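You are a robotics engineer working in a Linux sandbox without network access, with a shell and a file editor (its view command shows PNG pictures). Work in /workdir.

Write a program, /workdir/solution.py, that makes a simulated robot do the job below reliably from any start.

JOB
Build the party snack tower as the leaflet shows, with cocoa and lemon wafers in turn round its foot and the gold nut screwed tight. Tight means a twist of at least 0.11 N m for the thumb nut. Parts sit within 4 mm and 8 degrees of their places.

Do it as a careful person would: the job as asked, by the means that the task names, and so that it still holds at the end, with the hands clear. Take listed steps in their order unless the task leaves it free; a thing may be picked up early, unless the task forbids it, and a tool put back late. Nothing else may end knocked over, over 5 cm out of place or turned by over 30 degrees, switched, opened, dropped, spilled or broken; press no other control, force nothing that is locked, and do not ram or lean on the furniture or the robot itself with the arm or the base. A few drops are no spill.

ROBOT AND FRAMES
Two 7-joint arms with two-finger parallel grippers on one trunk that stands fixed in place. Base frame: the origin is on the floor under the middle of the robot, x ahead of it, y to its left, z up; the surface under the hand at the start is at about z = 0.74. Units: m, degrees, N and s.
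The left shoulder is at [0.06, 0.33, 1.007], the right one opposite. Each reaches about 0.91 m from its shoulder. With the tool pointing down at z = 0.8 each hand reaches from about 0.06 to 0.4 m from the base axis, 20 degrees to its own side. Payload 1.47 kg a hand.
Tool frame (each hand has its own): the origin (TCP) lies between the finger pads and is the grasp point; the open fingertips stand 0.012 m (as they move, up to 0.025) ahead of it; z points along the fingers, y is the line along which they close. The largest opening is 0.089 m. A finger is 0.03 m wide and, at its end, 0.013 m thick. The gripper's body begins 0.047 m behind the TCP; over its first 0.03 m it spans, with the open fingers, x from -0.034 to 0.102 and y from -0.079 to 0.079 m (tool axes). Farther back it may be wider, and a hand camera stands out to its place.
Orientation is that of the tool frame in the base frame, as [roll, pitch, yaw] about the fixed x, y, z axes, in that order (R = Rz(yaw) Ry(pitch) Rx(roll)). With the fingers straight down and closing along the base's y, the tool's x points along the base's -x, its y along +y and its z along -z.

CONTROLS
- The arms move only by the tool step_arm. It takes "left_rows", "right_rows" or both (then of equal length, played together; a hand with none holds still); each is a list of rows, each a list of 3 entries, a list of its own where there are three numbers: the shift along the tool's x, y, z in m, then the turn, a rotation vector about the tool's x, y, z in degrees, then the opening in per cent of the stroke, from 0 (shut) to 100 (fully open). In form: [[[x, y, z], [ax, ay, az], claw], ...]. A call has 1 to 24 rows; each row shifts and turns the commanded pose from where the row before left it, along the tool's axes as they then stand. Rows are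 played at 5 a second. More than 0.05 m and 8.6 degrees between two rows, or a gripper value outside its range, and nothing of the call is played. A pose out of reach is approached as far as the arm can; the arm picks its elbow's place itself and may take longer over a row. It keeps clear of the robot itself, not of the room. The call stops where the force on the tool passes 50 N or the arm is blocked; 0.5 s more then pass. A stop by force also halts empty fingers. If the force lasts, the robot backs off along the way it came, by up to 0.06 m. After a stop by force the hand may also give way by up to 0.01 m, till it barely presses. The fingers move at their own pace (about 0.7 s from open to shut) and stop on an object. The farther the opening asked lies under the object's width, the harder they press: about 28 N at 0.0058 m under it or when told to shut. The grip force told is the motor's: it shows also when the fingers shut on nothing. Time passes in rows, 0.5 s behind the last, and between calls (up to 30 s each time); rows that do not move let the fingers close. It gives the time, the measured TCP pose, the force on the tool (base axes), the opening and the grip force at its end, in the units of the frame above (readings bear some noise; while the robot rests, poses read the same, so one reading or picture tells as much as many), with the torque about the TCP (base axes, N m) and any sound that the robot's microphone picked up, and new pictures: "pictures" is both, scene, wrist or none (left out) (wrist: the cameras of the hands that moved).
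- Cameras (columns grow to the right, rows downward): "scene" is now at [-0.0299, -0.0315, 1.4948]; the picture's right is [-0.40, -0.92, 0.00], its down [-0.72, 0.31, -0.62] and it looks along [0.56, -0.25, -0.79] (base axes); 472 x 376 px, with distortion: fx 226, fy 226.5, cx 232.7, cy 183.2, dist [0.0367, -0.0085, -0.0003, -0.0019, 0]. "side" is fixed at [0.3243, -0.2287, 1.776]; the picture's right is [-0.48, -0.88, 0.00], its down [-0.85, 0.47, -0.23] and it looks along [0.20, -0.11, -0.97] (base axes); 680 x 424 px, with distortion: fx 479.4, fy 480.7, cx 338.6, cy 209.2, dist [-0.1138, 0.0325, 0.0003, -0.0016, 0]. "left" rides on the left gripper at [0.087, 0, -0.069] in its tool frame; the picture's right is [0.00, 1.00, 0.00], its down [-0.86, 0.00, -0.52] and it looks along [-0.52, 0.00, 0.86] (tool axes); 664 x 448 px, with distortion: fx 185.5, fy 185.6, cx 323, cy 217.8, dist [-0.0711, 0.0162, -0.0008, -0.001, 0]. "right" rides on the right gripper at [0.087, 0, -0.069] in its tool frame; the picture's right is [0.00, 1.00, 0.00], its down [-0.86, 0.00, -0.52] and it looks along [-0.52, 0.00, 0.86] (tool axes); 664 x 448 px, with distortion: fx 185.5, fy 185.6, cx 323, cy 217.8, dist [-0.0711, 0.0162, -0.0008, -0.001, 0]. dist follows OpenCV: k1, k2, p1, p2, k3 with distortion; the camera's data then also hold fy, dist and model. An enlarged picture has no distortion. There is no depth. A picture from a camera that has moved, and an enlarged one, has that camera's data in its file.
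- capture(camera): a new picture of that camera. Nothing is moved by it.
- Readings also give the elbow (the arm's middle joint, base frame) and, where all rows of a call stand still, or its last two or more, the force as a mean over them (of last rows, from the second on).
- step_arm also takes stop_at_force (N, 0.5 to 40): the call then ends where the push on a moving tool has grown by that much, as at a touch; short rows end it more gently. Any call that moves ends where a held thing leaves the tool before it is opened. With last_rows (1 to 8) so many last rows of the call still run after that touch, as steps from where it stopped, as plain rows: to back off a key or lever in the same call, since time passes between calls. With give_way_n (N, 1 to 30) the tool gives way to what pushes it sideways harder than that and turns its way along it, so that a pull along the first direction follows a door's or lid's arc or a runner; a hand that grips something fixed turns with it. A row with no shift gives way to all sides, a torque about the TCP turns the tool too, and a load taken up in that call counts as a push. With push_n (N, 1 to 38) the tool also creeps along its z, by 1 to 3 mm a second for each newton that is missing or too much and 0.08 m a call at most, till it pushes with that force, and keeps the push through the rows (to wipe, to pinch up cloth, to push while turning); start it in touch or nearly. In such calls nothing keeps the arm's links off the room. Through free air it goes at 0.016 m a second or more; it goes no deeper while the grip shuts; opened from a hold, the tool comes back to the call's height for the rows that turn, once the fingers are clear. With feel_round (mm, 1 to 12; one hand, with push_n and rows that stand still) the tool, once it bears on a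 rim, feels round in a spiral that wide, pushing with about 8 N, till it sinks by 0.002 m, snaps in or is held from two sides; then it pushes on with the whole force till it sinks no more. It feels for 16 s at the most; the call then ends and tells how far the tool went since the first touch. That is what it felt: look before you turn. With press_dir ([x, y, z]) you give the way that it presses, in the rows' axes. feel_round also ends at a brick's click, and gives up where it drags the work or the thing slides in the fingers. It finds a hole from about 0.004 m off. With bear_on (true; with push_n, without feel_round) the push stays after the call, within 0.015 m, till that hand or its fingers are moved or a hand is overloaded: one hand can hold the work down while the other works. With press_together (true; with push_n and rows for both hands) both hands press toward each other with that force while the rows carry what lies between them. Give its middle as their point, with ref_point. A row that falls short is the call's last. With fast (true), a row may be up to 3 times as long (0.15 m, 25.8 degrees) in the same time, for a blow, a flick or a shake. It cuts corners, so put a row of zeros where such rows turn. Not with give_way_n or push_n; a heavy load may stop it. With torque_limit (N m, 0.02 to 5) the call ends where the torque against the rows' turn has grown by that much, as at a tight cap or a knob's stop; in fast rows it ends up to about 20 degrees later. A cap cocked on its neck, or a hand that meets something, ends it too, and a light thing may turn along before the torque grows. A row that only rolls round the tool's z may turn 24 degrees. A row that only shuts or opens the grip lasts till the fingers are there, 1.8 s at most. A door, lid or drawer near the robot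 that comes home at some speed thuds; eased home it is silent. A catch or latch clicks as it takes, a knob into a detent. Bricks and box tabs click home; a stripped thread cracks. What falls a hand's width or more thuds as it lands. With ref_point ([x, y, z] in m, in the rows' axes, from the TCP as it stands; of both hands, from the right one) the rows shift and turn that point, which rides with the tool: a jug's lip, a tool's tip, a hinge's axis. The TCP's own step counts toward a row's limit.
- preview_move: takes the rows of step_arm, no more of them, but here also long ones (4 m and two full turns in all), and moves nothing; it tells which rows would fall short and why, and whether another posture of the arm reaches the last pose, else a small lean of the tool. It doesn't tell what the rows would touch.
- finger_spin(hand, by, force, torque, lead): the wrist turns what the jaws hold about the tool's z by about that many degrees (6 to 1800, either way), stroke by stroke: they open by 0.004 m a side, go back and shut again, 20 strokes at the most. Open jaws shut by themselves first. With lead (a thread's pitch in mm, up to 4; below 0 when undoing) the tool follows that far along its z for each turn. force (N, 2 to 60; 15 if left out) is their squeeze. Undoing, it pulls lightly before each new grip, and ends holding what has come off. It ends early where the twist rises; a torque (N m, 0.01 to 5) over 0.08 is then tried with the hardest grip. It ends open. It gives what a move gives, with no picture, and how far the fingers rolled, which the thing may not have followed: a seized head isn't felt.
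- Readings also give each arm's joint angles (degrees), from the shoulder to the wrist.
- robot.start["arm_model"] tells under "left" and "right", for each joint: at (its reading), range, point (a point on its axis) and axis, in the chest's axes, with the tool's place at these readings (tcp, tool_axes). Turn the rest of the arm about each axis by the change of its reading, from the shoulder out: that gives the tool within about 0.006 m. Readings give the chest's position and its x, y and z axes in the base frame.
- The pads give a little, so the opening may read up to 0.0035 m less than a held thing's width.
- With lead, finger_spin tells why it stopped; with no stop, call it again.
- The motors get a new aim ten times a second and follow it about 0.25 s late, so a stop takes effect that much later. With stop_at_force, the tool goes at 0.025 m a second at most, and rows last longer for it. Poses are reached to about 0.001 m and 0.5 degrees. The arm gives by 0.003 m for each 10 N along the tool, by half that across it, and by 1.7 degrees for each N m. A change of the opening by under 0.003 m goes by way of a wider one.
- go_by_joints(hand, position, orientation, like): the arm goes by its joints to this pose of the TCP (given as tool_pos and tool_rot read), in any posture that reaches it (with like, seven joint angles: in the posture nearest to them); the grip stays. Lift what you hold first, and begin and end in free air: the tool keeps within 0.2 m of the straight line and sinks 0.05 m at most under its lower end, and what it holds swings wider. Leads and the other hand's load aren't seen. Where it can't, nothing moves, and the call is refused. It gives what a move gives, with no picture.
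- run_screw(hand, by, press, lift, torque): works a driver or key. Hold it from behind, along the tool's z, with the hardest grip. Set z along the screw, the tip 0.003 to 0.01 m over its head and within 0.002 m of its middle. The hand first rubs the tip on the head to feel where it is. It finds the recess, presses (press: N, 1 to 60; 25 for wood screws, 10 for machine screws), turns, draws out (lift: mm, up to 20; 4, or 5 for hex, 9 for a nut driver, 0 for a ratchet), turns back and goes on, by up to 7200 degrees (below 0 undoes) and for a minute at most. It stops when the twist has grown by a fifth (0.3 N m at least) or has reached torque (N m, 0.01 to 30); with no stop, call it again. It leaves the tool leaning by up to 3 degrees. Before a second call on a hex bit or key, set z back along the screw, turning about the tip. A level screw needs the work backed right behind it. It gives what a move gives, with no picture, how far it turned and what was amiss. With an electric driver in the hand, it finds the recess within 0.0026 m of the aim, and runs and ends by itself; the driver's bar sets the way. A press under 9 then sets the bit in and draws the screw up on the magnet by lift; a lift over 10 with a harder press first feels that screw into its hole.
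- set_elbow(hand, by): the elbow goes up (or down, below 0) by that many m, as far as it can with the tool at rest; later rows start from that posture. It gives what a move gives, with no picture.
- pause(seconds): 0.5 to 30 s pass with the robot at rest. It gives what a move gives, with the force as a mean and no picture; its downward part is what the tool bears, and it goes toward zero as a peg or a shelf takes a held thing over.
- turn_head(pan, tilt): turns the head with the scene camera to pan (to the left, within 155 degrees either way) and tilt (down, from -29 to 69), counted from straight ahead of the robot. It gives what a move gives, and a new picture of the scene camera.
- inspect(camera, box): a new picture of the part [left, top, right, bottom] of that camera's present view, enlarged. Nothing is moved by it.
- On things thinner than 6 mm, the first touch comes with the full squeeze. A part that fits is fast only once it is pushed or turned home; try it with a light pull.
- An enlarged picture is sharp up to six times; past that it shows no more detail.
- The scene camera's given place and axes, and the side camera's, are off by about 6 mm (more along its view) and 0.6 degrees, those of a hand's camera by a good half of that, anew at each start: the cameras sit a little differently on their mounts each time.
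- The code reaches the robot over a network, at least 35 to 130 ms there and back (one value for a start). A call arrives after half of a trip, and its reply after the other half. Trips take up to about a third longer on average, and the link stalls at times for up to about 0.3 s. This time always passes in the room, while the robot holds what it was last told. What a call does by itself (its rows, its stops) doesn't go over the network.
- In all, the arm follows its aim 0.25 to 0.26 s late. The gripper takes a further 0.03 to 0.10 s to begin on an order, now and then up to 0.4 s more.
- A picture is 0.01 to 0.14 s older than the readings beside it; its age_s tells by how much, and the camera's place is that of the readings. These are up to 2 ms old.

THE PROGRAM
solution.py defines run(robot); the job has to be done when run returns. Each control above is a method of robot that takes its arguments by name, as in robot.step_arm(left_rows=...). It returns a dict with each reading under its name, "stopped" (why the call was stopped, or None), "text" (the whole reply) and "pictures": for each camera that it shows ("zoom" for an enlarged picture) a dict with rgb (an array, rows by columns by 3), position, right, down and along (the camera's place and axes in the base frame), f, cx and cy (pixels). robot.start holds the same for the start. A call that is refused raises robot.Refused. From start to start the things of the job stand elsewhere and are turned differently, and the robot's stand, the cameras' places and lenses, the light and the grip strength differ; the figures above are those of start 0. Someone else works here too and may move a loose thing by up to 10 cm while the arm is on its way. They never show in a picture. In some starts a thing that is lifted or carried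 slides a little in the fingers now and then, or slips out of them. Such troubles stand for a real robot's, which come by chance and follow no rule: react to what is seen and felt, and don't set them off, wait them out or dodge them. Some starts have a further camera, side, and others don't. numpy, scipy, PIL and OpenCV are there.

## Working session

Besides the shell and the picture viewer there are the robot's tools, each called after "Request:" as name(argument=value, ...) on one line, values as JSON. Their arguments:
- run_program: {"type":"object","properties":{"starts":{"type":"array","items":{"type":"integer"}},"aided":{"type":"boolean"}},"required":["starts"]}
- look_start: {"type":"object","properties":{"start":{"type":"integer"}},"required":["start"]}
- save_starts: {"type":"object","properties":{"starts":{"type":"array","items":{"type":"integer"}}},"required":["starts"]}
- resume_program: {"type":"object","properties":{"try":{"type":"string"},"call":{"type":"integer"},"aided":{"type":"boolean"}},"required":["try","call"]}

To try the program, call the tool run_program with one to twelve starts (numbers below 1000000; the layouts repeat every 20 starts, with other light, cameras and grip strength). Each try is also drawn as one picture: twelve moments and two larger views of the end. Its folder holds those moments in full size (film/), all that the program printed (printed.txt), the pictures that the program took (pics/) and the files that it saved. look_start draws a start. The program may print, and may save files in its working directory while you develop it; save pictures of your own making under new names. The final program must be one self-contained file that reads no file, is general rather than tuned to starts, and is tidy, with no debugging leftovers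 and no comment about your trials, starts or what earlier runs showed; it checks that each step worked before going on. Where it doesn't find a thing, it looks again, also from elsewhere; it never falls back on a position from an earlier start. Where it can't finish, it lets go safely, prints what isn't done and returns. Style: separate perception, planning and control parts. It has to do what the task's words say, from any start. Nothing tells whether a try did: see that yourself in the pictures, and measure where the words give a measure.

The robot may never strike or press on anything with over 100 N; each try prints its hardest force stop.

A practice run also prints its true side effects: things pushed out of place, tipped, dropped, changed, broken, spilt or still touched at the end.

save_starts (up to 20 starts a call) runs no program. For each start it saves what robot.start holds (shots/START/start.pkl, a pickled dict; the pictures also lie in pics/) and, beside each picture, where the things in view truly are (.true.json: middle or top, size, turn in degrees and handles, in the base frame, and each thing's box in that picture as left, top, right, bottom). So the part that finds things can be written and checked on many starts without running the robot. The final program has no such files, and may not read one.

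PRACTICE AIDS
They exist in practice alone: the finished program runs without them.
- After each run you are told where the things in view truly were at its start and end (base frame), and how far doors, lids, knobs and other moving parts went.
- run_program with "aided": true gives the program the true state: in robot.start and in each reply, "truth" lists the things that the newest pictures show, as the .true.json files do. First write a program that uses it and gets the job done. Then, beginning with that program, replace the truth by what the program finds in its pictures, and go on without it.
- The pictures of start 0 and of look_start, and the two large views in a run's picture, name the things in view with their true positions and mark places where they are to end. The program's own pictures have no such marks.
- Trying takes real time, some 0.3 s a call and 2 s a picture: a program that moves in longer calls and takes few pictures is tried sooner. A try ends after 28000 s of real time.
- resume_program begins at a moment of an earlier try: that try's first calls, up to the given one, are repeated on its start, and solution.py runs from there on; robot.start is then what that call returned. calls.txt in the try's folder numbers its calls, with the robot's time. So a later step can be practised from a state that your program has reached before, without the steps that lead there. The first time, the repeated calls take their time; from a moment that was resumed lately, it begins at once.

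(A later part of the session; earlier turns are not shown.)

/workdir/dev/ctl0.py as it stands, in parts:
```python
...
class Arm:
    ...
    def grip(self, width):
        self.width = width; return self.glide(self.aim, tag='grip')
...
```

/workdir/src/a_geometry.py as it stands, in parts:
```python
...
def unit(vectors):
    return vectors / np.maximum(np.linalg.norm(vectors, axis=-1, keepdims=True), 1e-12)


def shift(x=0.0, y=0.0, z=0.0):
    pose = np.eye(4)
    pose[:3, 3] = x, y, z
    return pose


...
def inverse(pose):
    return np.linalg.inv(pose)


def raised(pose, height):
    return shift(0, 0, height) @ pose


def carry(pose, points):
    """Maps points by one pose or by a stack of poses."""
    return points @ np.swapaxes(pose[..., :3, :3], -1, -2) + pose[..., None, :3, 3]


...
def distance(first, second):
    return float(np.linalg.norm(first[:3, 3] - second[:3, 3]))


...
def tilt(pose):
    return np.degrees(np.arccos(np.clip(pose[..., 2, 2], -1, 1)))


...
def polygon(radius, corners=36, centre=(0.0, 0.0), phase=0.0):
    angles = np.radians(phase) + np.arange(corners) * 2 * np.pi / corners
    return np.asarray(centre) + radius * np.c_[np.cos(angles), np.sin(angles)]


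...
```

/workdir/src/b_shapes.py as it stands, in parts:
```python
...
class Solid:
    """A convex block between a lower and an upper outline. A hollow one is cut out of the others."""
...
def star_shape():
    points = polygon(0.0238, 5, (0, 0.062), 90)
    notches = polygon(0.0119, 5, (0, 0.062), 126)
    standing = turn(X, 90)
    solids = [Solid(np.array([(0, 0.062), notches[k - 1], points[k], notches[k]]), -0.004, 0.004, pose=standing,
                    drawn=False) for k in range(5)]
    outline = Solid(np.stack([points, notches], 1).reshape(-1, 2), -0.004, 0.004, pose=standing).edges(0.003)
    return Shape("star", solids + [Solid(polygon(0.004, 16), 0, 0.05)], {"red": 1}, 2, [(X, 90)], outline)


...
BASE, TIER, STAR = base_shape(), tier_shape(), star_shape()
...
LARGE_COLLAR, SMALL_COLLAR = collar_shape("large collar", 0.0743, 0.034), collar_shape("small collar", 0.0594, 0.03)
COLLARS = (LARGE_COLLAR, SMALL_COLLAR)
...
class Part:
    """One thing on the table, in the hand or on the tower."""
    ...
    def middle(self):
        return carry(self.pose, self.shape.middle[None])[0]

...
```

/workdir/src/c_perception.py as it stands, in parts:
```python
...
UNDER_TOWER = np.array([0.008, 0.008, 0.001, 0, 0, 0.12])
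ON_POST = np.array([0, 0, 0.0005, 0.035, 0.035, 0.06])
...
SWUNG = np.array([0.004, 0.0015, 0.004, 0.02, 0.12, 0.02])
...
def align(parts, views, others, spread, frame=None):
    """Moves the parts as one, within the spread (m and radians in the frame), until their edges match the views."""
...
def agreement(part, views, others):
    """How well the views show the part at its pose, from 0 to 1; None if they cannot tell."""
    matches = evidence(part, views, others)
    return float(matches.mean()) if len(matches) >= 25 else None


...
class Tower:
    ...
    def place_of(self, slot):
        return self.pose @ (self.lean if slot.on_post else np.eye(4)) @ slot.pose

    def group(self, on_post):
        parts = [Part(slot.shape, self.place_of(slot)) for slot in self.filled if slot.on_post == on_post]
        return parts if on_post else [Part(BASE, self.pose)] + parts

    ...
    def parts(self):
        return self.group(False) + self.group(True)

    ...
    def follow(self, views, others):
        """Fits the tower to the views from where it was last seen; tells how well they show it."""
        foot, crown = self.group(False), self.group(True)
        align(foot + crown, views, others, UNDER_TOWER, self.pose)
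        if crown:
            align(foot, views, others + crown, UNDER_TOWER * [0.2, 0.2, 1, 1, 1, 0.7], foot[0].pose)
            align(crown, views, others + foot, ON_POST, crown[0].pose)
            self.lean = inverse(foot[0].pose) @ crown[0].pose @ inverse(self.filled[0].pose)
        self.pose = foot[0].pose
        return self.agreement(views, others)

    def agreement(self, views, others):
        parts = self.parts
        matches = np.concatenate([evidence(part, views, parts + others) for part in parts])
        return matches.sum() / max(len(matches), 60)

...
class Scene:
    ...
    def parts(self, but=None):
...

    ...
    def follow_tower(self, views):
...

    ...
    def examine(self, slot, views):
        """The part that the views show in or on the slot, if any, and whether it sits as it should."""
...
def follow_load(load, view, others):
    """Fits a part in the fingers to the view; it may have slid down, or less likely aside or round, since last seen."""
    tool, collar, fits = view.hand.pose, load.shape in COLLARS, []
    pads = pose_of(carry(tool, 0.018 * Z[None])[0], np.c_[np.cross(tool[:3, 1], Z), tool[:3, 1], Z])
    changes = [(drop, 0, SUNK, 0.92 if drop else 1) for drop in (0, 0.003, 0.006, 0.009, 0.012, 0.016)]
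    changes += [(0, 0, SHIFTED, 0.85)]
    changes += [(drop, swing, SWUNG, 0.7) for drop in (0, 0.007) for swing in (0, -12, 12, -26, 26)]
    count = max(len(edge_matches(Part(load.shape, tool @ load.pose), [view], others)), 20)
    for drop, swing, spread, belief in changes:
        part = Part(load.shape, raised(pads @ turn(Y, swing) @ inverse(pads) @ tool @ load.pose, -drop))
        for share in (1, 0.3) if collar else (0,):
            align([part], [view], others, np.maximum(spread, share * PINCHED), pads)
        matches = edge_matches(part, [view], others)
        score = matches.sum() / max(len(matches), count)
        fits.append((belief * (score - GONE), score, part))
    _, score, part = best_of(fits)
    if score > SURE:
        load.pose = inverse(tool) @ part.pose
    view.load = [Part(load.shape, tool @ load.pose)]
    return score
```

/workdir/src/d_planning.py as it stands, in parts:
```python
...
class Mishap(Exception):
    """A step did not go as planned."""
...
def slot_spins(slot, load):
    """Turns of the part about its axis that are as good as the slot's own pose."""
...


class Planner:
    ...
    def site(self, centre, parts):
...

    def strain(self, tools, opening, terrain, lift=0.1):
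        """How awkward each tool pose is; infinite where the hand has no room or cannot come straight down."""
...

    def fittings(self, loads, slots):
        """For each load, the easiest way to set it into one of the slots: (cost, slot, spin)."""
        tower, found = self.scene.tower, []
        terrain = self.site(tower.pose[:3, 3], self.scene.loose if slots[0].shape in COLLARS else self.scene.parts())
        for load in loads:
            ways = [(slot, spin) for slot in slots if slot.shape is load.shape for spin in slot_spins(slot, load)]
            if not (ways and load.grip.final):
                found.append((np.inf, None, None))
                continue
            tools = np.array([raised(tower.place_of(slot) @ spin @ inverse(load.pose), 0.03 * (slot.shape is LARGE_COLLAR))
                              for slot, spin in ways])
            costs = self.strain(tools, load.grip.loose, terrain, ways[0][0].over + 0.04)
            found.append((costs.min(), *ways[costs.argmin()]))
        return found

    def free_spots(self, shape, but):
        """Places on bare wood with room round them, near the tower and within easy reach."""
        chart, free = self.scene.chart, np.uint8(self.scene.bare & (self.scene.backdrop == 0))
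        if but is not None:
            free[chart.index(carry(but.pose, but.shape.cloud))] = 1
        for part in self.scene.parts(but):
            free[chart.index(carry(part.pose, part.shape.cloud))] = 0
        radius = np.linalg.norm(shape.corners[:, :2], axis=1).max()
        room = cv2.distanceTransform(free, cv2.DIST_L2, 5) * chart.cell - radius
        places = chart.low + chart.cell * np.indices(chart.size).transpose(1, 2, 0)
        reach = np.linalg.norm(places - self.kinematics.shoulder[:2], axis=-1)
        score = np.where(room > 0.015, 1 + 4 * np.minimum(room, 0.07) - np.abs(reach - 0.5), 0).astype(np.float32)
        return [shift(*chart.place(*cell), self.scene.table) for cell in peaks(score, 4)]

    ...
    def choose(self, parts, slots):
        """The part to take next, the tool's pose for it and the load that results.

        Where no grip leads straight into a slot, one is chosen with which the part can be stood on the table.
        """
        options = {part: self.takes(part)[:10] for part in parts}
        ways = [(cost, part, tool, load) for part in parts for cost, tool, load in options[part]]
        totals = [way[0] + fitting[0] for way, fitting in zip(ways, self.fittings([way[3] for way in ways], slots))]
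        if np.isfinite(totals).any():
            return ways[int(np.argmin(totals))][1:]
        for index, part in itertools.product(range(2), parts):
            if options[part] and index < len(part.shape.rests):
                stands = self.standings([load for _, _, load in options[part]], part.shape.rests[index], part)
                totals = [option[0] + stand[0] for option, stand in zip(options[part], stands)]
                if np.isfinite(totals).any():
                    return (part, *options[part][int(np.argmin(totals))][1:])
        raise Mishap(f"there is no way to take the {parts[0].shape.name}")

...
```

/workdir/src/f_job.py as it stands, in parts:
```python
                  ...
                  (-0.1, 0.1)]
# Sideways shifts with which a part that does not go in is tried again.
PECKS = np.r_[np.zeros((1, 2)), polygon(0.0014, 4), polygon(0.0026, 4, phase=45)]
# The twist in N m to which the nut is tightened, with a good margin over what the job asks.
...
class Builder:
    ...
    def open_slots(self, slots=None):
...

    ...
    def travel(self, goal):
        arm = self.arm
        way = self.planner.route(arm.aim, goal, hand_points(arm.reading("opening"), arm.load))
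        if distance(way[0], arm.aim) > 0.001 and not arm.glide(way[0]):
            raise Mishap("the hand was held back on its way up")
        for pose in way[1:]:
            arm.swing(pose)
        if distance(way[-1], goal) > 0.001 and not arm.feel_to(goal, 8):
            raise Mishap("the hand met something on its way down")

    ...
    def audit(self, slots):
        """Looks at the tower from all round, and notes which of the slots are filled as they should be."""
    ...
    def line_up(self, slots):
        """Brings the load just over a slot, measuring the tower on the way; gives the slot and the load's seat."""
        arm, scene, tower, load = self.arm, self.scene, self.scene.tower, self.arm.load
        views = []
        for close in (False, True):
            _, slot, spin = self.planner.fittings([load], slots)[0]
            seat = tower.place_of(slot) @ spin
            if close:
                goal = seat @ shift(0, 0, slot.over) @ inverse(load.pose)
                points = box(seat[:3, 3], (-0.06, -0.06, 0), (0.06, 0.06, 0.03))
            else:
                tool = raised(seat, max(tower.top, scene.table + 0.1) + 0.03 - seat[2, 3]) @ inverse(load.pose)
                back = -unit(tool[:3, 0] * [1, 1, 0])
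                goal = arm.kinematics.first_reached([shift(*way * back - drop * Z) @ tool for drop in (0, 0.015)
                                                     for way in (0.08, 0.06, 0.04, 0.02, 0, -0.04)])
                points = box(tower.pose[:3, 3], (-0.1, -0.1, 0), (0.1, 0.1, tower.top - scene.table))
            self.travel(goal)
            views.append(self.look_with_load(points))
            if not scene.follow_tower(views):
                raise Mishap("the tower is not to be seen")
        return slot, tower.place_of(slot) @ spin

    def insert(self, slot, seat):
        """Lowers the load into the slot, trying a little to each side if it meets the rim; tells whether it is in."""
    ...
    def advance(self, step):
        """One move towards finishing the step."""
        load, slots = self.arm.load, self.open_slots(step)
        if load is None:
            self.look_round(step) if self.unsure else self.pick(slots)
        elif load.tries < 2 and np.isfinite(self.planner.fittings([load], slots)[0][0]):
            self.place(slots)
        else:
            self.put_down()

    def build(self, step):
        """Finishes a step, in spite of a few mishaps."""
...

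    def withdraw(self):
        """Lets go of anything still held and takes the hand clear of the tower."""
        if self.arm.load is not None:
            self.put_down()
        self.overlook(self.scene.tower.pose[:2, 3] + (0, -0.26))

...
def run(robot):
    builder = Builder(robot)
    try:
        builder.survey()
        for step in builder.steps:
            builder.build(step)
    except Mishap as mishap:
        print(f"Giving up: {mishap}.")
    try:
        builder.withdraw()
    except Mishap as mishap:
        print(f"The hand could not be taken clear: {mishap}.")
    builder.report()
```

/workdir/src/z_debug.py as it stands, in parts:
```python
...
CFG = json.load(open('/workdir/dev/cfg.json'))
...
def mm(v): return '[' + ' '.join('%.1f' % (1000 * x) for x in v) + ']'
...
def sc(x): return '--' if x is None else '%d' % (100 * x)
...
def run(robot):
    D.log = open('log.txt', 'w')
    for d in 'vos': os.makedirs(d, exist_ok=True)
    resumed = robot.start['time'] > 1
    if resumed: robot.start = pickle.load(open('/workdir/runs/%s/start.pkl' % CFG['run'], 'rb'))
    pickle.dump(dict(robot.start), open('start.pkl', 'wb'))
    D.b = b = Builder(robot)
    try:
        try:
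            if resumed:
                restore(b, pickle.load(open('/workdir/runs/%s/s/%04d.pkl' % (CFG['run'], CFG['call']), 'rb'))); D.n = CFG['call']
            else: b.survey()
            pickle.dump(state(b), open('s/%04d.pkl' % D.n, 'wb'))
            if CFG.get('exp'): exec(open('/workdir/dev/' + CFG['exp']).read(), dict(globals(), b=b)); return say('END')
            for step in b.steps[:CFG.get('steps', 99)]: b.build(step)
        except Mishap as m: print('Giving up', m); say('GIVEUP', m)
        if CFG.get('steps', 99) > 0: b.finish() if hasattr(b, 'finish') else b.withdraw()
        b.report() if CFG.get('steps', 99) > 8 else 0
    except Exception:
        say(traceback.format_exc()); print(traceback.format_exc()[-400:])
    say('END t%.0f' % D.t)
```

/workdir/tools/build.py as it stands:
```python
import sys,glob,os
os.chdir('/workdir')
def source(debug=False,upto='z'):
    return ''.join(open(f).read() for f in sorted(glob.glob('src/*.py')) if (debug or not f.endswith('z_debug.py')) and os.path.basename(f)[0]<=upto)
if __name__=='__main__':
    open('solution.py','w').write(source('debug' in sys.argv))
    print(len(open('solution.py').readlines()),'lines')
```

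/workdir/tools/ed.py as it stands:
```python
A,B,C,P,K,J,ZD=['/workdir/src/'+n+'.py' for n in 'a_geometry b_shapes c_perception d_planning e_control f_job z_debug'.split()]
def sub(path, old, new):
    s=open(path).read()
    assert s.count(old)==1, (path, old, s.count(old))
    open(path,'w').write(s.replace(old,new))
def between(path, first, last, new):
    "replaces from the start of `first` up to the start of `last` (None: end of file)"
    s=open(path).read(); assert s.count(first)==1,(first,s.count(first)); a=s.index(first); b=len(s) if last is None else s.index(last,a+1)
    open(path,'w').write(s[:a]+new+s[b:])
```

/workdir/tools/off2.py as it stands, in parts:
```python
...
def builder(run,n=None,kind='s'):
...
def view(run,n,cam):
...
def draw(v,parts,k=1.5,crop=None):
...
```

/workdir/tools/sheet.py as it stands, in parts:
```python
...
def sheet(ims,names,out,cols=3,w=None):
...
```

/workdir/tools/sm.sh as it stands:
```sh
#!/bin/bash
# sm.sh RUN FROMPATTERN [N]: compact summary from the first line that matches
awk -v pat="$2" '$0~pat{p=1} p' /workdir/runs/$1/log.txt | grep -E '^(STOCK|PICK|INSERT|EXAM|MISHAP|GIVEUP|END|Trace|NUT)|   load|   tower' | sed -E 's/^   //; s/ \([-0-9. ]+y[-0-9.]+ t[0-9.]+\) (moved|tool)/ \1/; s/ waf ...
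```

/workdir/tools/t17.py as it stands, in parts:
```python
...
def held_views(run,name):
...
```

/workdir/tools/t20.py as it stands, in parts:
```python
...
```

```bash
cd /workdir && awk '/INSERT nut/{p=1} p' runs/021_start15/log.txt | grep -E '^  #|EXAM' | awk '/EXAM/{exit} {print}' | sed -E 's/ r\[[^]]*\]//; s/fingers rolled/fr/' | cut -c1-150 | grep -v 'step_1 ' | head -40; tools/sm.sh 021_start15 'INSERT nut' 120 | cut -c1-330
```

```text
  #351 t672 finge z0.9593 e[-0.5 0.6 -2.5] F[0.7, 0.1, -0.2] Tz-0.03 w0.0446 J7 19 fr: 720.0 | strokes: 5
  #352 t675 step_8 z0.9577 e[-0.6 0.2 -0.6] F[-0.1, -0.4, 0.0] Tz0.00 w0.0434 
  #353 t716 finge z0.9566 e[0.5 0.5 -1.7] F[0.0, -0.6, -0.4] Tz-0.03 w0.0446 J7 136 fr: 720.0 | strokes: 5
  #354 t721 step_22 z0.9556 e[-0.0 0.6 0.0] F[-0.8, 0.2, 0.4] Tz-0.02 w0.0433 
  #355 t763 finge z0.9539 e[0.7 1.5 -1.7] F[-0.2, -0.2, -0.7] Tz-0.01 w0.0447 J7 147 fr: 720.0 | strokes: 5
  #356 t768 step_24 z0.9536 e[-0.9 -0.8 -0.3] F[-0.6, 0.0, -0.6] Tz-0.01 w0.0432 
  #357 t780 finge z0.9540 e[-0.7 0.0 0.1] F[1.0, -0.9, -0.1] Tz0.00 w0.0448 J7 1 STOP fr: 2.0 | strokes: 2 | stopped: the twist at the wrist rose to t
  #358 t782 step_5 z0.9539 e[0.2 -0.6 0.0] F[-0.7, 0.4, 1.0] Tz0.02 w0.0425 
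  #361 t785 pause z0.9542 e[0.2 0.4 1.5] F[-1.6, -0.3, 4.3] Tz0.31 w0.0300 
  #363 t787 pause z0.9542 e[0.5 0.9 2.7] F[-0.6, -1.2, 5.0] Tz0.30 w0.0300 
  #365 t788 pause z0.9544 e[1.0 0.6 2.9] F[-1.4, -0.3, 7.9] Tz0.10 w0.0300 
  #367 t790 pause z0.9544 e[1.0 0.3 2.9] F[-1.2, 0.3, 6.2] Tz0.03 w0.0300 
  #371 t796 step_9 z1.0236 e[-1.1 1.0 0.1] F[-0.2, -1.1, 0.0] Tz0.00 w0.0430 
  #372 t797 pause z1.0233 e[-1.0 1.0 -0.2] F[-0.4, 1.5, 0.9] Tz0.03 w0.0430 
INSERT nut True calls 10 [0.1 -1.6 8.4]
tower 56 [0.4 -0.8 0.1] lean [0.2 -0.0 -0.9]; EXAM nut False [1.1 1.7 3.4] tilt 1.0
tower 55 [-0.4 0.9 -0.3] lean [0.3 0.0 -0.6]; EXAM nut True [0.2 0.3 0.4] tilt 0.4
PICK roll tool (359.8 -451.9 812.5 y30.0 t180.0) w 0.02 True 12.3s
load 57 [0.0 -0.5 0.3] [-0.1 -0.0 -0.0]; tower 55 [-0.1 0.0 -0.0] lean [0.2 0.0 -0.6]; load 69 [0.0 0.5 0.2] [0.2 0.0 -0.0]; tower 59 [0.4 -0.1 -0.2] lean [0.2 0.0 -0.6]; INSERT roll True calls 4 [0.5 -0.4 -0.9]
tower 59 [-0.7 0.2 -0.3] lean [0.2 0.0 -0.6]; EXAM roll True [-0.4 0.2 0.2] tilt 0.5
PICK roll tool (494.9 -145.9 812.5 y30.6 t180.0) w 0.02 True 8.1s
load 53 [-0.0 0.4 -1.1] [0.1 -0.0 0.0]; tower 55 [-0.1 0.7 0.1] lean [0.2 0.0 -0.6]; load 74 [-0.0 -0.2 0.2] [-0.0 -0.0 0.0]; tower 56 [0.0 0.0 -0.3] lean [0.2 0.1 -0.6]; INSERT roll True calls 4 [0.7 -0.4 0.1]
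tower 54 [-0.0 0.3 -0.3] lean [0.2 0.1 -0.6]; EXAM roll True [-0.5 0.1 -0.2] tilt 0.1
PICK roll tool (483.4 -606.9 812.5 y28.9 t180.0) w 0.02 True 5.5s
load 62 [-0.0 1.2 -0.8] [0.1 0.0 -0.0]; tower 54 [-0.6 0.1 -0.1] lean [0.2 0.1 -0.6]; load 78 [-0.0 -0.3 0.3] [0.1 0.0 -0.0]; tower 56 [0.0 -0.1 -0.5] lean [0.2 0.1 -0.6]; INSERT roll True calls 7 [-0.1 0.1 0.2]
tower 54 [0.0 0.0 0.1] lean [0.2 0.1 -0.7]; EXAM roll True [-0.2 -0.4 -0.1] tilt 0.8
PICK roll tool (392.3 -331.4 812.5 y-150.3 t180.0) w 0.02 True 2.3s
load 61 [-1.3 0.3 -0.1] [0.1 -0.0 -0.0]; tower 52 [-0.4 -0.1 -0.0] lean [0.2 0.1 -0.7]; load 67 [1.3 0.6 0.2] [0.1 -0.1 -0.0]; tower 50 [0.5 -0.5 0.0] lean [0.1 0.1 -0.7]; INSERT roll True calls 7 [0.2 0.9 -1.0]
tower 54 [0.2 0.1 0.2] lean [0.1 0.0 -1.0]; EXAM roll True [0.2 0.2 -0.2] tilt 0.6
PICK roll tool (577.6 -354.6 812.5 y-149.8 t180.0) w 0.02 True 1.4s
load 65 [0.0 0.0 -0.5] [0.0 0.0 0.0]; tower 47 [-0.1 -1.2 0.2] lean [0.1 0.1 -1.1]; load 67 [0.0 0.7 -0.4] [0.0 -0.0 -0.0]; tower 53 [-0.2 0.5 -0.0] lean [0.1 0.1 -1.1]; INSERT roll True calls 4 [0.6 1.5 0.3]
tower 50 [0.8 0.6 -0.2] lean [0.0 0.1 -1.1]; EXAM roll True [-0.1 0.8 -0.4] tilt 0.7
PICK roll tool (310.5 -336.5 812.5 y29.6 t180.0) w 0.02 True 0.5s
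load 57 [0.0 0.5 -0.1] [0.0 -0.0 -0.0]; tower 53 [-0.3 0.0 0.1] lean [0.1 0.1 -1.1]; load 76 [0.0 -0.0 0.3] [0.0 -0.0 0.0]; tower 49 [-0.1 -0.3 -0.1] lean [0.0 0.1 0.1]; INSERT roll True calls 4 [-0.4 0.5 -0.5]
tower 48 [0.5 0.1 0.2] lean [0.0 0.1 0.1]; EXAM roll True [0.6 0.0 0.3] tilt 0.7
PICK small collar tool (551.6 64.5 785.0 y-74.9 t180.0) w 0.002 True 0.6s
load 87 [-0.9 -0.4 -3.5] [-0.1 0.2 -0.6]; tower 53 [0.3 0.4 0.1] lean [0.0 0.1 5.3]; load 89 [0.0 -0.1 0.3] [-0.1 -0.0 0.0]; tower 46 [-0.5 -0.3 -0.2] lean [0.0 0.1 8.5]; INSERT small collar True calls 6 [-0.7 1.4 1.1]
tower 43 [-0.5 0.1 -0.1] lean [0.1 0.1 8.1]; EXAM small collar True [-0.4 0.7 -0.1] tilt 0.2
PICK star tool (539.5 -449.4 822.8 y90.3 t180.0) w 0.008 True 0.6s
load 73 [-4.6 -0.0 5.3] [-0.3 1.5 -0.1]; tower 44 [0.7 0.0 -0.0] lean [0.1 0.1 8.0]; load 73 [0.0 -0.4 -0.8] [-0.1 0.0 0.0]; tower 43 [-0.6 -0.1 -0.2] lean [0.1 0.2 11.3]; INSERT star True calls 6 [0.9 0.2 -3.4]
tower 46 [0.2 0.1 -0.2] lean [0.1 0.2 10.1]; EXAM star True [0.1 0.4 -0.7] tilt 0.6
END t1222
```

```bash
cd /workdir && ls runs/021_start15/o | tail -3; python3 -c "
from PIL import Image
im=Image.open('runs/021_start15/film.png');print(im.size);im.crop((0,600,1280,1000)).save('view/a.png')"
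```

```text
0572_tower.jpg
0576_tower.jpg
0586_tower.jpg
(1280, 1000)
```

```bash
cd /workdir && ls runs/021_start15/o | tail -9 | tr '\n' ' '; python3 - <<'E'
import sys,glob,cv2;sys.path.insert(0,'tools')
from sheet import sheet
f=[x for x in sorted(glob.glob('runs/021_start15/o/*tower.jpg'))][-6:]
sheet([cv2.imread(x)[...,::-1] for x in f],[x[-14:] for x in f],'view/a.png',3,660)
E
```

```text
0533_tower.jpg 0537_check.jpg 0545_tower.jpg 0549_tower.jpg 0559_tower.jpg 0565_check.jpg 0572_tower.jpg 0576_tower.jpg 0586_tower.jpg 
```

View /workdir/view/a.png

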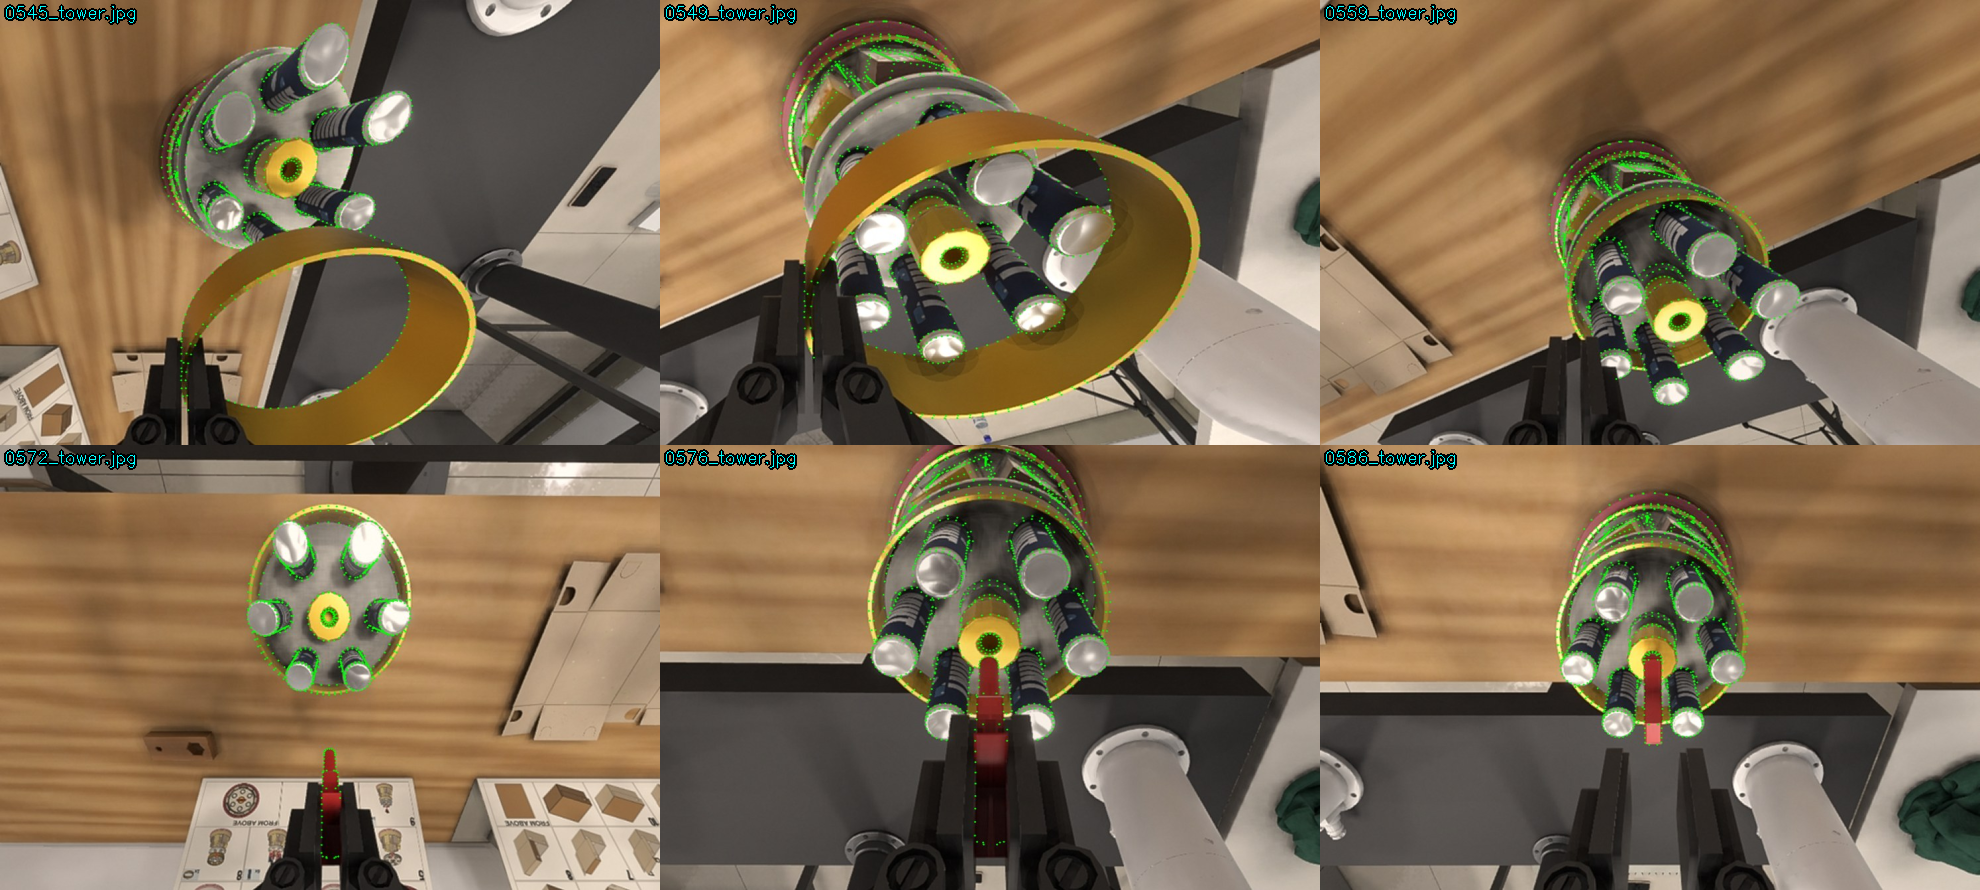

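```bash
cd /workdir && for r in 021_start15 018_start0; do grep -E 'PICK star' runs/$r/log.txt | head -1; awk '/PICK star/{p=1} p' runs/$r/log.txt | grep -E -m1 -A8 'SEAT' | cut -c1-130;  done; cd tools; export OMP_NUM_THREADS=1; cat > t21.py <<'E'
from t17 import *
ims=[]
for run,n in (('021_start15',576),('018_start0',778)):
    pose=held_views(run,'star')[0][0]
    b=builder(run,n,'v');v=view(run,n,b.arm.camera);p=Part(STAR,v.hand.pose@pose);ims.append(draw(v,[p],3,(p.middle+.012*Z,230)))
sheet([i[:,i.shape[1]//4:3*i.shape[1]//4] for i in ims],['15','0'],'/workdir/view/a.png',2,640)
cv2.imwrite('/workdir/view/a.png',np.hstack([cv2.resize(i[:,i.shape[1]//3:2*i.shape[1]//3],(400,800),interpolation=cv2.INTER_AREA) for i in ims])[...,::-1])
E
python3 t21.py
```

```text
PICK star (539.5 -449.4 742.9 y-89.7 t0.0) tool (539.5 -449.4 822.8 y90.3 t180.0) w 0.008 True 0.6s
SEAT (328.2 -149.1 929.9 y-179.7 t0.2) tool (331.1 -149.2 1014.0 y0.3 t178.7)
  #577 t1204 step_1 z1.0498 e[-0.7 -0.8 0.8] r[0.0 0.0 0.2] F[0.1, -1.0, -0.2] Tz0.02 w0.0080 
  #578 t1205 step_3 z1.0351 e[0.9 0.3 0.8] r[0.0 0.0 0.1] F[-0.1, 0.5, -0.2] Tz0.00 w0.0080 
  #579 t1206 pause z1.0353 e[1.0 0.1 1.0] r[0.0 0.0 0.2] F[0.4, -0.6, -0.3] Tz0.03 w0.0080 
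  #580 t1207 step_1 z1.0347 e[0.1 0.6 0.4] r[0.0 0.0 -0.4] F[0.3, 0.0, -0.7] Tz-0.02 w0.0080 
  #581 t1208 pause z1.0347 e[0.2 0.5 0.4] r[0.0 0.0 -0.3] F[-0.7, -1.2, -0.7] Tz-0.01 w0.0080 
  #582 t1210 step_8 z1.0106 e[-0.9 -0.3 -1.4] r[0.0 0.0 0.2] F[-0.2, -0.4, 0.2] Tz-0.01 w0.0080 
INSERT star True calls 6 [0.9 0.2 -3.4]
  #583 t1211 step_1 z1.0107 e[-0.9 -0.3 -1.3] r[0.0 0.0 0.2] F[-0.3, 0.2, 0.6] Tz-0.01 w0.0157 
PICK star (690.5 -549.9 744.2 y-89.8 t0.0) tool (690.5 -549.9 824.1 y90.2 t180.0) w 0.008 True 0.7s
SEAT (503.7 -238.3 930.6 y-148.1 t0.2) tool (504.5 -237.7 1010.0 y31.8 t179.5)
  #779 t1572 step_1 z1.0451 e[-0.3 0.7 0.1] r[-0.1 -0.3 0.2] F[-0.3, 0.1, -0.2] Tz0.01 w0.0080 
  #780 t1573 step_3 z1.0306 e[0.8 0.2 0.3] r[-0.1 -0.4 0.2] F[-0.1, -0.1, 0.3] Tz-0.01 w0.0080 
  #781 t1574 pause z1.0308 e[0.8 0.2 0.5] r[-0.1 -0.3 0.2] F[0.1, -0.6, 0.6] Tz-0.03 w0.0080 
  #782 t1575 step_1 z1.0305 e[0.3 -0.3 0.2] r[0.2 0.1 0.2] F[0.5, -0.6, 0.3] Tz0.01 w0.0080 
  #783 t1576 pause z1.0306 e[0.3 -0.2 0.3] r[0.2 0.1 0.2] F[0.4, -0.6, -0.5] Tz0.02 w0.0080 
  #784 t1578 step_8 z1.0088 e[-0.3 1.4 0.8] r[-0.1 0.2 -0.1] F[0.1, -0.3, 3.3] Tz0.00 w0.0080 
INSERT star True calls 6 [-0.7 -1.1 -1.2]
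  #785 t1579 step_1 z1.0078 e[-1.0 1.2 -0.2] r[-0.1 0.2 -0.2] F[-0.8, 0.8, -0.2] Tz0.00 w0.0155 
```

View /workdir/view/a.png

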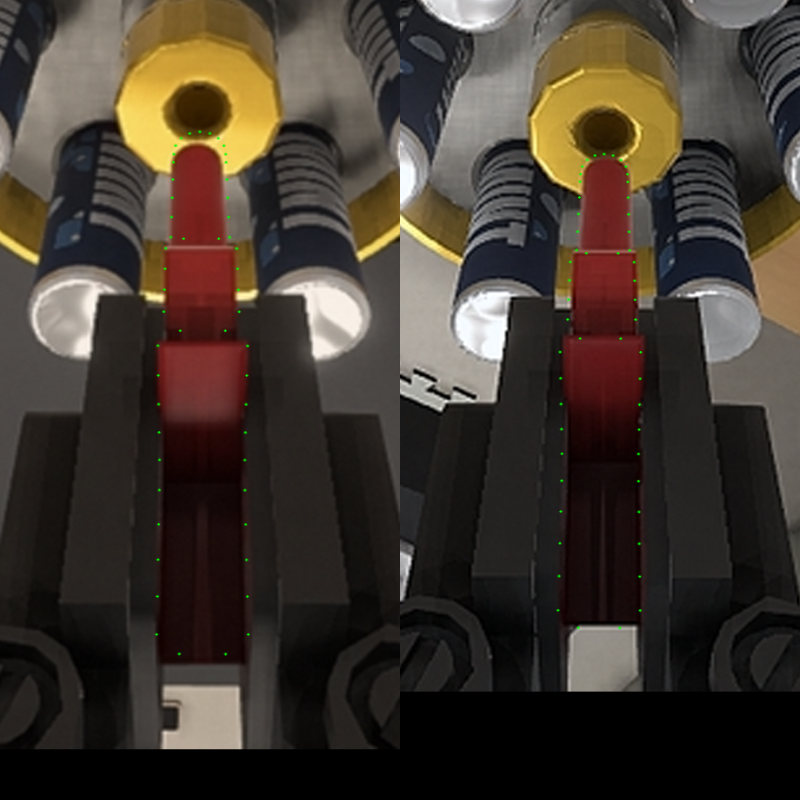

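```bash
cd /workdir/tools && python3 - <<'E'
from ed import *
between(C,'''        foot, crown = self.group(False), self.group(True)''','    def agreement(self','''        foot, crown = self.group(False), self.group(True)
        align(foot + crown, views, others, UNDER_TOWER, self.pose)
        self.pose = foot[0].pose
        if crown:
            align(crown, views, others + foot, ON_POST, crown[0].pose)
            self.lean = inverse(self.pose) @ crown[0].pose @ inverse(self.filled[0].pose)
        return self.agreement(views, others)

''')
sub(C,"(drop, swing, SWUNG, 0.7)","(drop, swing, SWUNG, 0.6)")
sub(B,'''(0, 0.062), notches[k - 1], points[k], notches[k]]), -0.004, 0.004, pose=standing,''','''(0, 0.062), notches[k - 1], points[k], notches[k]]), -0.0038, 0.0038, pose=standing,''')
sub(B,'''reshape(-1, 2), -0.004, 0.004, pose=standing)''','''reshape(-1, 2), -0.0038, 0.0038, pose=standing)''')
sub(B,"Solid(polygon(0.004, 16), 0, 0.05)","Solid(polygon(0.0038, 16), 0, 0.05)")
between(P,'    def fittings(self','    def free_spots','''    def fittings(self, loads, slots):
        """Yields for each load the easiest way to set it into one of the slots: (cost, slot, spin)."""
        tower = self.scene.tower
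        terrain = self.site(tower.pose[:3, 3], self.scene.loose if slots[0].shape in COLLARS else self.scene.parts())
        for load in loads:
            ways = [(slot, spin) for slot in slots if slot.shape is load.shape for spin in slot_spins(slot, load)]
            if not (ways and load.grip.final):
                yield np.inf, None, None
                continue
            tools = np.array([tower.place_of(slot) @ spin @ inverse(load.pose) for slot, spin in ways])
            tools = raised(tools, 0.04 * (load.shape is LARGE_COLLAR))
            costs = self.strain(tools, load.grip.loose, terrain, ways[0][0].over + 0.04)
            yield costs.min(), *ways[costs.argmin()]

    def fitting(self, load, slots):
        return next(self.fittings([load], slots))

''')
between(P,'        ways = [(cost, part, tool, load) for part','        for index, part in itertools.product(range(2), parts)','''        ways = sorted(((cost, part, tool, load) for part in parts for cost, tool, load in options[part]),
                      key=lambda way: way[0])
        least, best = np.inf, None
        for (cost, *way), fitting in zip(ways, self.fittings([way[3] for way in ways], slots)):
            if cost + fitting[0] < least:
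                least, best = cost + fitting[0], way
            if least < cost + 6:
                break
        if best:
            return best
''')
sub(J,"_, slot, spin = self.planner.fittings([load], slots)[0]","cost, slot, spin = self.planner.fitting(load, slots)\n            if np.isinf(cost):\n                raise Mishap(f\"there is no room to set the {load.shape.name} in\")")
sub(J,"np.isfinite(self.planner.fittings([load], slots)[0][0])","np.isfinite(self.planner.fitting(load, slots)[0])")
sub(J,'''# Sideways shifts with which a part that does not go in is tried again.
PECKS = np.r_[np.zeros((1, 2)), polygon(0.0014, 4), polygon(0.0026, 4, phase=45)]''','''# Shifts along the tool's x and y with which a part that does not go in is tried again; x is the less sure.
PECKS = np.array([(0, 0), (2, 0), (-2, 0), (0, 2), (0, -2), (4, 0), (-4, 0), (2, 2), (2, -2), (-2, -2), (-2, 2), (-6, 0),
                  (6, 0)]) / 1000''')
sub(J,'''        arm = self.arm

        def tool(height, aside=(0, 0)):
            return shift(*aside, 0) @ seat''','''        arm = self.arm
        across = unit(arm.aim[:3, 1] * [1, 1, 0])

        def tool(height, aside=(0, 0)):
            return shift(*aside[0] * np.cross(across, Z) + aside[1] * across) @ seat''')
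sub(J,'''    def withdraw(self):''','''    def finish(self):
        """Builds all steps, looks the whole tower over, and makes good once what is then found amiss."""
        for _ in range(2):
            for step in self.steps:
                self.build(step)
            self.audit(list(self.scene.tower.filled[1:]))
            if not self.open_slots():
                return

    def withdraw(self):''')
sub(ZD,"""            for step in b.steps[:CFG.get('steps', 99)]: b.build(step)""","""            if 'steps' in CFG:
                for step in b.steps[:CFG['steps']]: b.build(step)
            else: b.finish()""")
sub(ZD,"if CFG.get('steps', 99) > 0: b.finish() if hasattr(b, 'finish') else b.withdraw()","b.withdraw()")
sub(J,'''        for step in builder.steps:
            builder.build(step)
''','''        builder.finish()
''')
E
export OMP_NUM_THREADS=1; python3 t20.py star 018_start0 021_start15; cat > t22.py <<'E'
from t17 import *
run='018_start0'
b=builder(run,798,'v');sc=b.scene;views=[view(run,n,b.arm.camera) for n in (792,795,798)]
print(sc.follow_tower(views),sc.tower.agreement(views,[]))
for slot in sc.tower.filled[:-1]:
    place=sc.tower.place_of(slot); p,ok=sc.examine(slot,views)
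    print(slot.shape.name,ok,agreement(Part(slot.shape,place),views,[q for q in sc.parts() if q.shape is not slot.shape or distance(q.pose,place)>.01]), p and (mm(carry(inverse(place)@p.pose,slot.shape.middle[None])[0]-slot.shape.middle),'%.1f'%tilt(inverse(place)@p.pose)))
E
python3 t22.py
```

```text
start0 star 771:81 [1.2 0.2 -0.1] 0 | 774:82 [1.2 0.1 -0.0] 0 | 778:68 [1.2 0.4 -0.9] 0
start15 star 572:62 [0.0 0.1 0.2] 0 | 576:82 [0.0 -0.4 1.0] 0
True 0.5399333169541712
post False None None
cocoa wafer True 0.5538711744310314 ('[-1.5 -0.5 -1.2]', '1.3')
cocoa wafer True 0.6493458944786573 ('[-1.7 -0.1 -0.9]', '1.3')
cocoa wafer True 0.6575365821217787 ('[-0.3 -0.1 -0.2]', '0.7')
lemon wafer True 0.7891504979164594 ('[-0.3 -0.8 0.3]', '0.3')
lemon wafer True 0.44873683342235693 ('[-0.7 -0.4 -0.5]', '1.3')
lemon wafer True 0.2897060888913796 ('[-1.6 -1.5 -0.2]', '1.0')
large collar False 0.31587344004235673 None
upper tier True 0.6045675366440137 ('[-0.2 -0.0 -0.4]', '0.3')
nut True 0.7646393303195718 ('[0.2 -0.0 0.0]', '0.5')
mint roll True 0.6959267810325813 ('[0.0 -0.2 -0.2]', '0.8')
mint roll True 0.6790617141225577 ('[-0.4 0.0 -0.2]', '0.8')
mint roll True 0.5824076265342364 ('[0.0 0.9 -0.3]', '1.0')
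mint roll True 0.6368696587040117 ('[-0.3 -0.4 -0.0]', '0.6')
mint roll True 0.6681852939095015 ('[0.3 0.1 -0.1]', '0.6')
mint roll True 0.6524328820031694 ('[0.3 0.1 -0.3]', '0.6')
small collar True 0.3829555597379426 ('[-0.3 1.2 -0.4]', '0.2')
```

```bash
cd /workdir/tools && python3 - <<'E'
from ed import *
between(J,'    def finish(self):','    def withdraw(self):','''    def finish(self):
        """Builds all steps, looks the tower over, and makes good what is then found amiss on top of it."""
        for _ in range(2):
            for step in self.steps:
                self.build(step)
            self.audit(list(itertools.chain(*self.steps[-3:])))
            if not self.open_slots():
                return

''')
E
cd .. && python3 tools/build.py debug && echo '{}' > dev/cfg.json
```

```text
1820 lines
```

Request:
run_program(starts=[26,29,11,12])

```text
start 26: the program ran to its end; ended at 1306 s after 648 calls; force stops 0; side effects: none; picture: runs/022_start26/film.png
truly, at the start (base frame, m): tower base middle [0.521, -0.245, 0.757], turned -86.0 degrees; six-sided post middle [0.74, -0.485, 0.831], turned -90.0 degrees; cocoa wafer middle [0.712, -0.622, 0.786], turned 175.0 degrees; lemon wafer middle [0.764, -0.251, 0.786], turned 176.0 degrees; cocoa wafer middle [0.457, -0.372, 0.786], turned -85.0 degrees; lemon wafer middle [0.525, -0.558, 0.786], turned 128.0 degrees; cocoa wafer middle [0.58, -0.455, 0.786], turned 143.0 degrees; lemon wafer middle [0.617, -0.543, 0.786], turned -50.0 degrees; upper tier middle [0.706, -0.389, 0.753], turned -91.0 degrees; mint roll middle [0.797, -0.565, 0.775], turned -74.0 degrees; mint roll middle [0.705, -0.558, 0.775], turned 171.0 degrees; mint roll middle [0.506, -0.382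, 0.775], turned 34.0 degrees; mint roll middle [0.453, -0.468, 0.775], turned 139.0 degrees; mint roll middle [0.559, -0.629, 0.775], turned -161.0 degrees; mint roll middle [0.866, -0.596, 0.775], turned -94.0 degrees; large gold collar middle [0.54, -0.043, 0.757], turned -82.0 degrees
truly, at the end (base frame, m): tower base middle [0.521, -0.245, 0.757], turned -86.0 degrees; six-sided post middle [0.52, -0.245, 0.838], turned -26.0 degrees; cocoa wafer middle [0.551, -0.291, 0.798], turned 34.0 degrees; lemon wafer middle [0.575, -0.243, 0.798], turned -86.0 degrees; cocoa wafer middle [0.467, -0.249, 0.798], turned -87.0 degrees; lemon wafer middle [0.497, -0.293, 0.798], turned -26.0 degrees; cocoa wafer middle [0.545, -0.196, 0.798], turned -26.0 degrees; lemon wafer middle [0.49, -0.2, 0.798], turned 34.0 degrees; upper tier middle [0.521, -0.245, 0.9], turned 94.0 degrees; mint roll middle [0.479, -0.248, 0.927], turned -85.0 degrees; mint roll middle [0.544, -0.28, 0.927], turned 117.0 degrees; mint roll middle [0.498, -0.211, 0.927], turned 128.0 degrees; mint roll middle [0.502, -0.283, 0.927], turned 8.0 degrees; mint roll middle [0.539, -0.207, 0.927], turned 52.0 degrees; mint roll middle [0.563, -0.243, 0.927], turned 41.0 degrees; large gold collar middle [0.521, -0.245, 0.769], turned 159.0 degrees
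Mishap: there is no room to set the cocoa wafer in.
The tower is built and its nut is tight.

start 29: the program ran to its end; ended at 1308 s after 635 calls; force stops 0; side effects: none; picture: runs/022_start29/film.png
truly, at the start (base frame, m): tower base middle [0.357, -0.133, 0.757], turned -94.0 degrees; six-sided post middle [0.54, -0.385, 0.831], turned -90.0 degrees; cocoa wafer middle [0.428, -0.342, 0.786], turned -176.0 degrees; lemon wafer middle [0.263, -0.537, 0.786], turned 106.0 degrees; cocoa wafer middle [0.432, -0.483, 0.786], turned -134.0 degrees; lemon wafer middle [0.282, -0.438, 0.786], turned -6.0 degrees; cocoa wafer middle [0.347, -0.279, 0.786], turned 122.0 degrees; lemon wafer middle [0.264, -0.366, 0.786], turned -51.0 degrees; upper tier middle [0.528, -0.22, 0.753], turned -89.0 degrees; mint roll middle [0.287, -0.292, 0.775], turned -157.0 degrees; mint roll middle [0.425, -0.287, 0.775], turned 68.0 degrees; mint roll middle [0.51, -0.528, 0.775], turned -133.0 degrees; mint roll middle [0.603, -0.435, 0.775], turned 37.0 degrees; mint roll middle [0.328, -0.395, 0.775], turned -163.0 degrees; mint roll middle [0.463, -0.393, 0.775], turned 23.0 degrees; large gold collar middle [0.344, 0.075, 0.757], turned -100.0 degrees
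truly, at the end (base frame, m): tower base middle [0.354, -0.133, 0.757], turned -94.0 degrees; six-sided post middle [0.354, -0.133, 0.838], turned 88.0 degrees; cocoa wafer middle [0.331, -0.085, 0.798], turned -154.0 degrees; lemon wafer middle [0.3, -0.129, 0.798], turned -94.0 degrees; cocoa wafer middle [0.409, -0.137, 0.798], turned -94.0 degrees; lemon wafer middle [0.385, -0.088, 0.798], turned 146.0 degrees; cocoa wafer middle [0.324, -0.177, 0.798], turned 146.0 degrees; lemon wafer middle [0.378, -0.181, 0.798], turned -154.0 degrees; upper tier middle [0.354, -0.134, 0.9], turned 149.0 degrees; mint roll middle [0.377, -0.098, 0.927], turned 81.0 degrees; mint roll middle [0.333, -0.169, 0.927], turned 83.0 degrees; mint roll middle [0.334, -0.096, 0.927], turned 164.0 degrees; mint roll middle [0.313, -0.133, 0.927], turned 20.0 degrees; mint roll middle [0.375, -0.17, 0.927], turned 75.0 degrees; mint roll middle [0.396, -0.135, 0.927], turned 173.0 degrees; large gold collar middle [0.355, -0.133, 0.769], turned -169.0 degrees
Mishap: the lemon wafer does not go in.
The tower is built and its nut is tight.

start 11: the program ran to its end; ended at 1242 s after 590 calls; force stops 0; side effects: none; picture: runs/022_start11/film.png
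truly, at the start (base frame, m): tower base middle [0.513, -0.157, 0.757], turned -90.0 degrees; six-sided post middle [0.69, -0.385, 0.831], turned -90.0 degrees; cocoa wafer middle [0.478, -0.487, 0.786], turned -69.0 degrees; lemon wafer middle [0.529, -0.28, 0.786], turned -4.0 degrees; cocoa wafer middle [0.593, -0.381, 0.786], turned 9.0 degrees; lemon wafer middle [0.494, -0.326, 0.786], turned 149.0 degrees; cocoa wafer middle [0.421, -0.344, 0.786], turned -136.0 degrees; lemon wafer middle [0.486, -0.39, 0.786], turned 172.0 degrees; upper tier middle [0.678, -0.25, 0.753], turned 90.0 degrees; mint roll middle [0.622, -0.448, 0.775], turned 133.0 degrees; mint roll middle [0.41, -0.529, 0.775], turned -73.0 degrees; mint roll middle [0.65, -0.587, 0.775], turned -100.0 degrees; mint roll middle [0.722, -0.508, 0.775], turned 148.0 degrees; mint roll middle [0.585, -0.54, 0.775], turned 21.0 degrees; mint roll middle [0.539, -0.49, 0.775], turned 149.0 degrees; large gold collar middle [0.466, 0.058, 0.757], turned -92.0 degrees
truly, at the end (base frame, m): tower base middle [0.511, -0.157, 0.757], turned -90.0 degrees; six-sided post middle [0.512, -0.157, 0.838], turned -30.0 degrees; cocoa wafer middle [0.457, -0.157, 0.798], turned 89.0 degrees; lemon wafer middle [0.484, -0.203, 0.798], turned 149.0 degrees; cocoa wafer middle [0.538, -0.204, 0.798], turned -150.0 degrees; lemon wafer middle [0.566, -0.157, 0.798], turned 90.0 degrees; cocoa wafer middle [0.539, -0.111, 0.798], turned 149.0 degrees; lemon wafer middle [0.485, -0.11, 0.798], turned 30.0 degrees; upper tier middle [0.512, -0.157, 0.9], turned 150.0 degrees; mint roll middle [0.491, -0.193, 0.927], turned -168.0 degrees; mint roll middle [0.533, -0.121, 0.927], turned 167.0 degrees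; mint roll middle [0.47, -0.156, 0.927], turned 50.0 degrees; mint roll middle [0.491, -0.12, 0.927], turned 132.0 degrees; mint roll middle [0.532, -0.193, 0.927], turned -50.0 degrees; mint roll middle [0.553, -0.157, 0.927], turned 103.0 degrees; large gold collar middle [0.511, -0.156, 0.769], turned -66.0 degrees
The tower is built and its nut is tight.

start 12: the program ran to its end; ended at 1224 s after 606 calls; force stops 0; side effects: none; picture: runs/022_start12/film.png
truly, at the start (base frame, m): tower base middle [0.445, -0.145, 0.757], turned -90.0 degrees; six-sided post middle [0.64, -0.385, 0.831], turned -90.0 degrees; cocoa wafer middle [0.36, -0.415, 0.786], turned -108.0 degrees; lemon wafer middle [0.491, -0.298, 0.786], turned 147.0 degrees; cocoa wafer middle [0.571, -0.54, 0.786], turned -74.0 degrees; lemon wafer middle [0.455, -0.447, 0.786], turned -67.0 degrees; cocoa wafer middle [0.368, -0.495, 0.786], turned 74.0 degrees; lemon wafer middle [0.746, -0.461, 0.786], turned 134.0 degrees; upper tier middle [0.612, -0.288, 0.753], turned -89.0 degrees; mint roll middle [0.531, -0.384, 0.775], turned -78.0 degrees; mint roll middle [0.615, -0.53, 0.775], turned 140.0 degrees; mint roll middle [0.441, -0.262, 0.775], turned -97.0 degrees; mint roll middle [0.419, -0.368, 0.775], turned 148.0 degrees; mint roll middle [0.418, -0.313, 0.775], turned 37.0 degrees; mint roll middle [0.538, -0.429, 0.775], turned -12.0 degrees; large gold collar middle [0.435, 0.056, 0.757], turned -85.0 degrees
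truly, at the end (base frame, m): tower base middle [0.444, -0.144, 0.757], turned -90.0 degrees; six-sided post middle [0.443, -0.145, 0.838], turned -90.0 degrees; cocoa wafer middle [0.39, -0.144, 0.798], turned -91.0 degrees; lemon wafer middle [0.498, -0.145, 0.798], turned -90.0 degrees; cocoa wafer middle [0.471, -0.191, 0.798], turned 30.0 degrees; lemon wafer middle [0.417, -0.097, 0.798], turned 30.0 degrees; cocoa wafer middle [0.472, -0.098, 0.798], turned -31.0 degrees; lemon wafer middle [0.416, -0.191, 0.798], turned 150.0 degrees; upper tier middle [0.444, -0.145, 0.9], turned -30.0 degrees; mint roll middle [0.402, -0.144, 0.927], turned 80.0 degrees; mint roll middle [0.465, -0.181, 0.927], turned -102.0 degrees; mint roll middle [0.465, -0.109, 0.927], turned -97.0 degrees; mint roll middle [0.423, -0.181, 0.927], turned 2.0 degrees; mint roll middle [0.423, -0.108, 0.927], turned -84.0 degrees; mint roll middle [0.485, -0.145, 0.927], turned 108.0 degrees; large gold collar middle [0.443, -0.145, 0.769], turned 151.0 degrees
Mishap: the upper tier is not in the fingers.
Mishap: the mint roll is not in the fingers.
Mishap: the mint roll is not in the fingers.
The tower is built and its nut is tight.
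```

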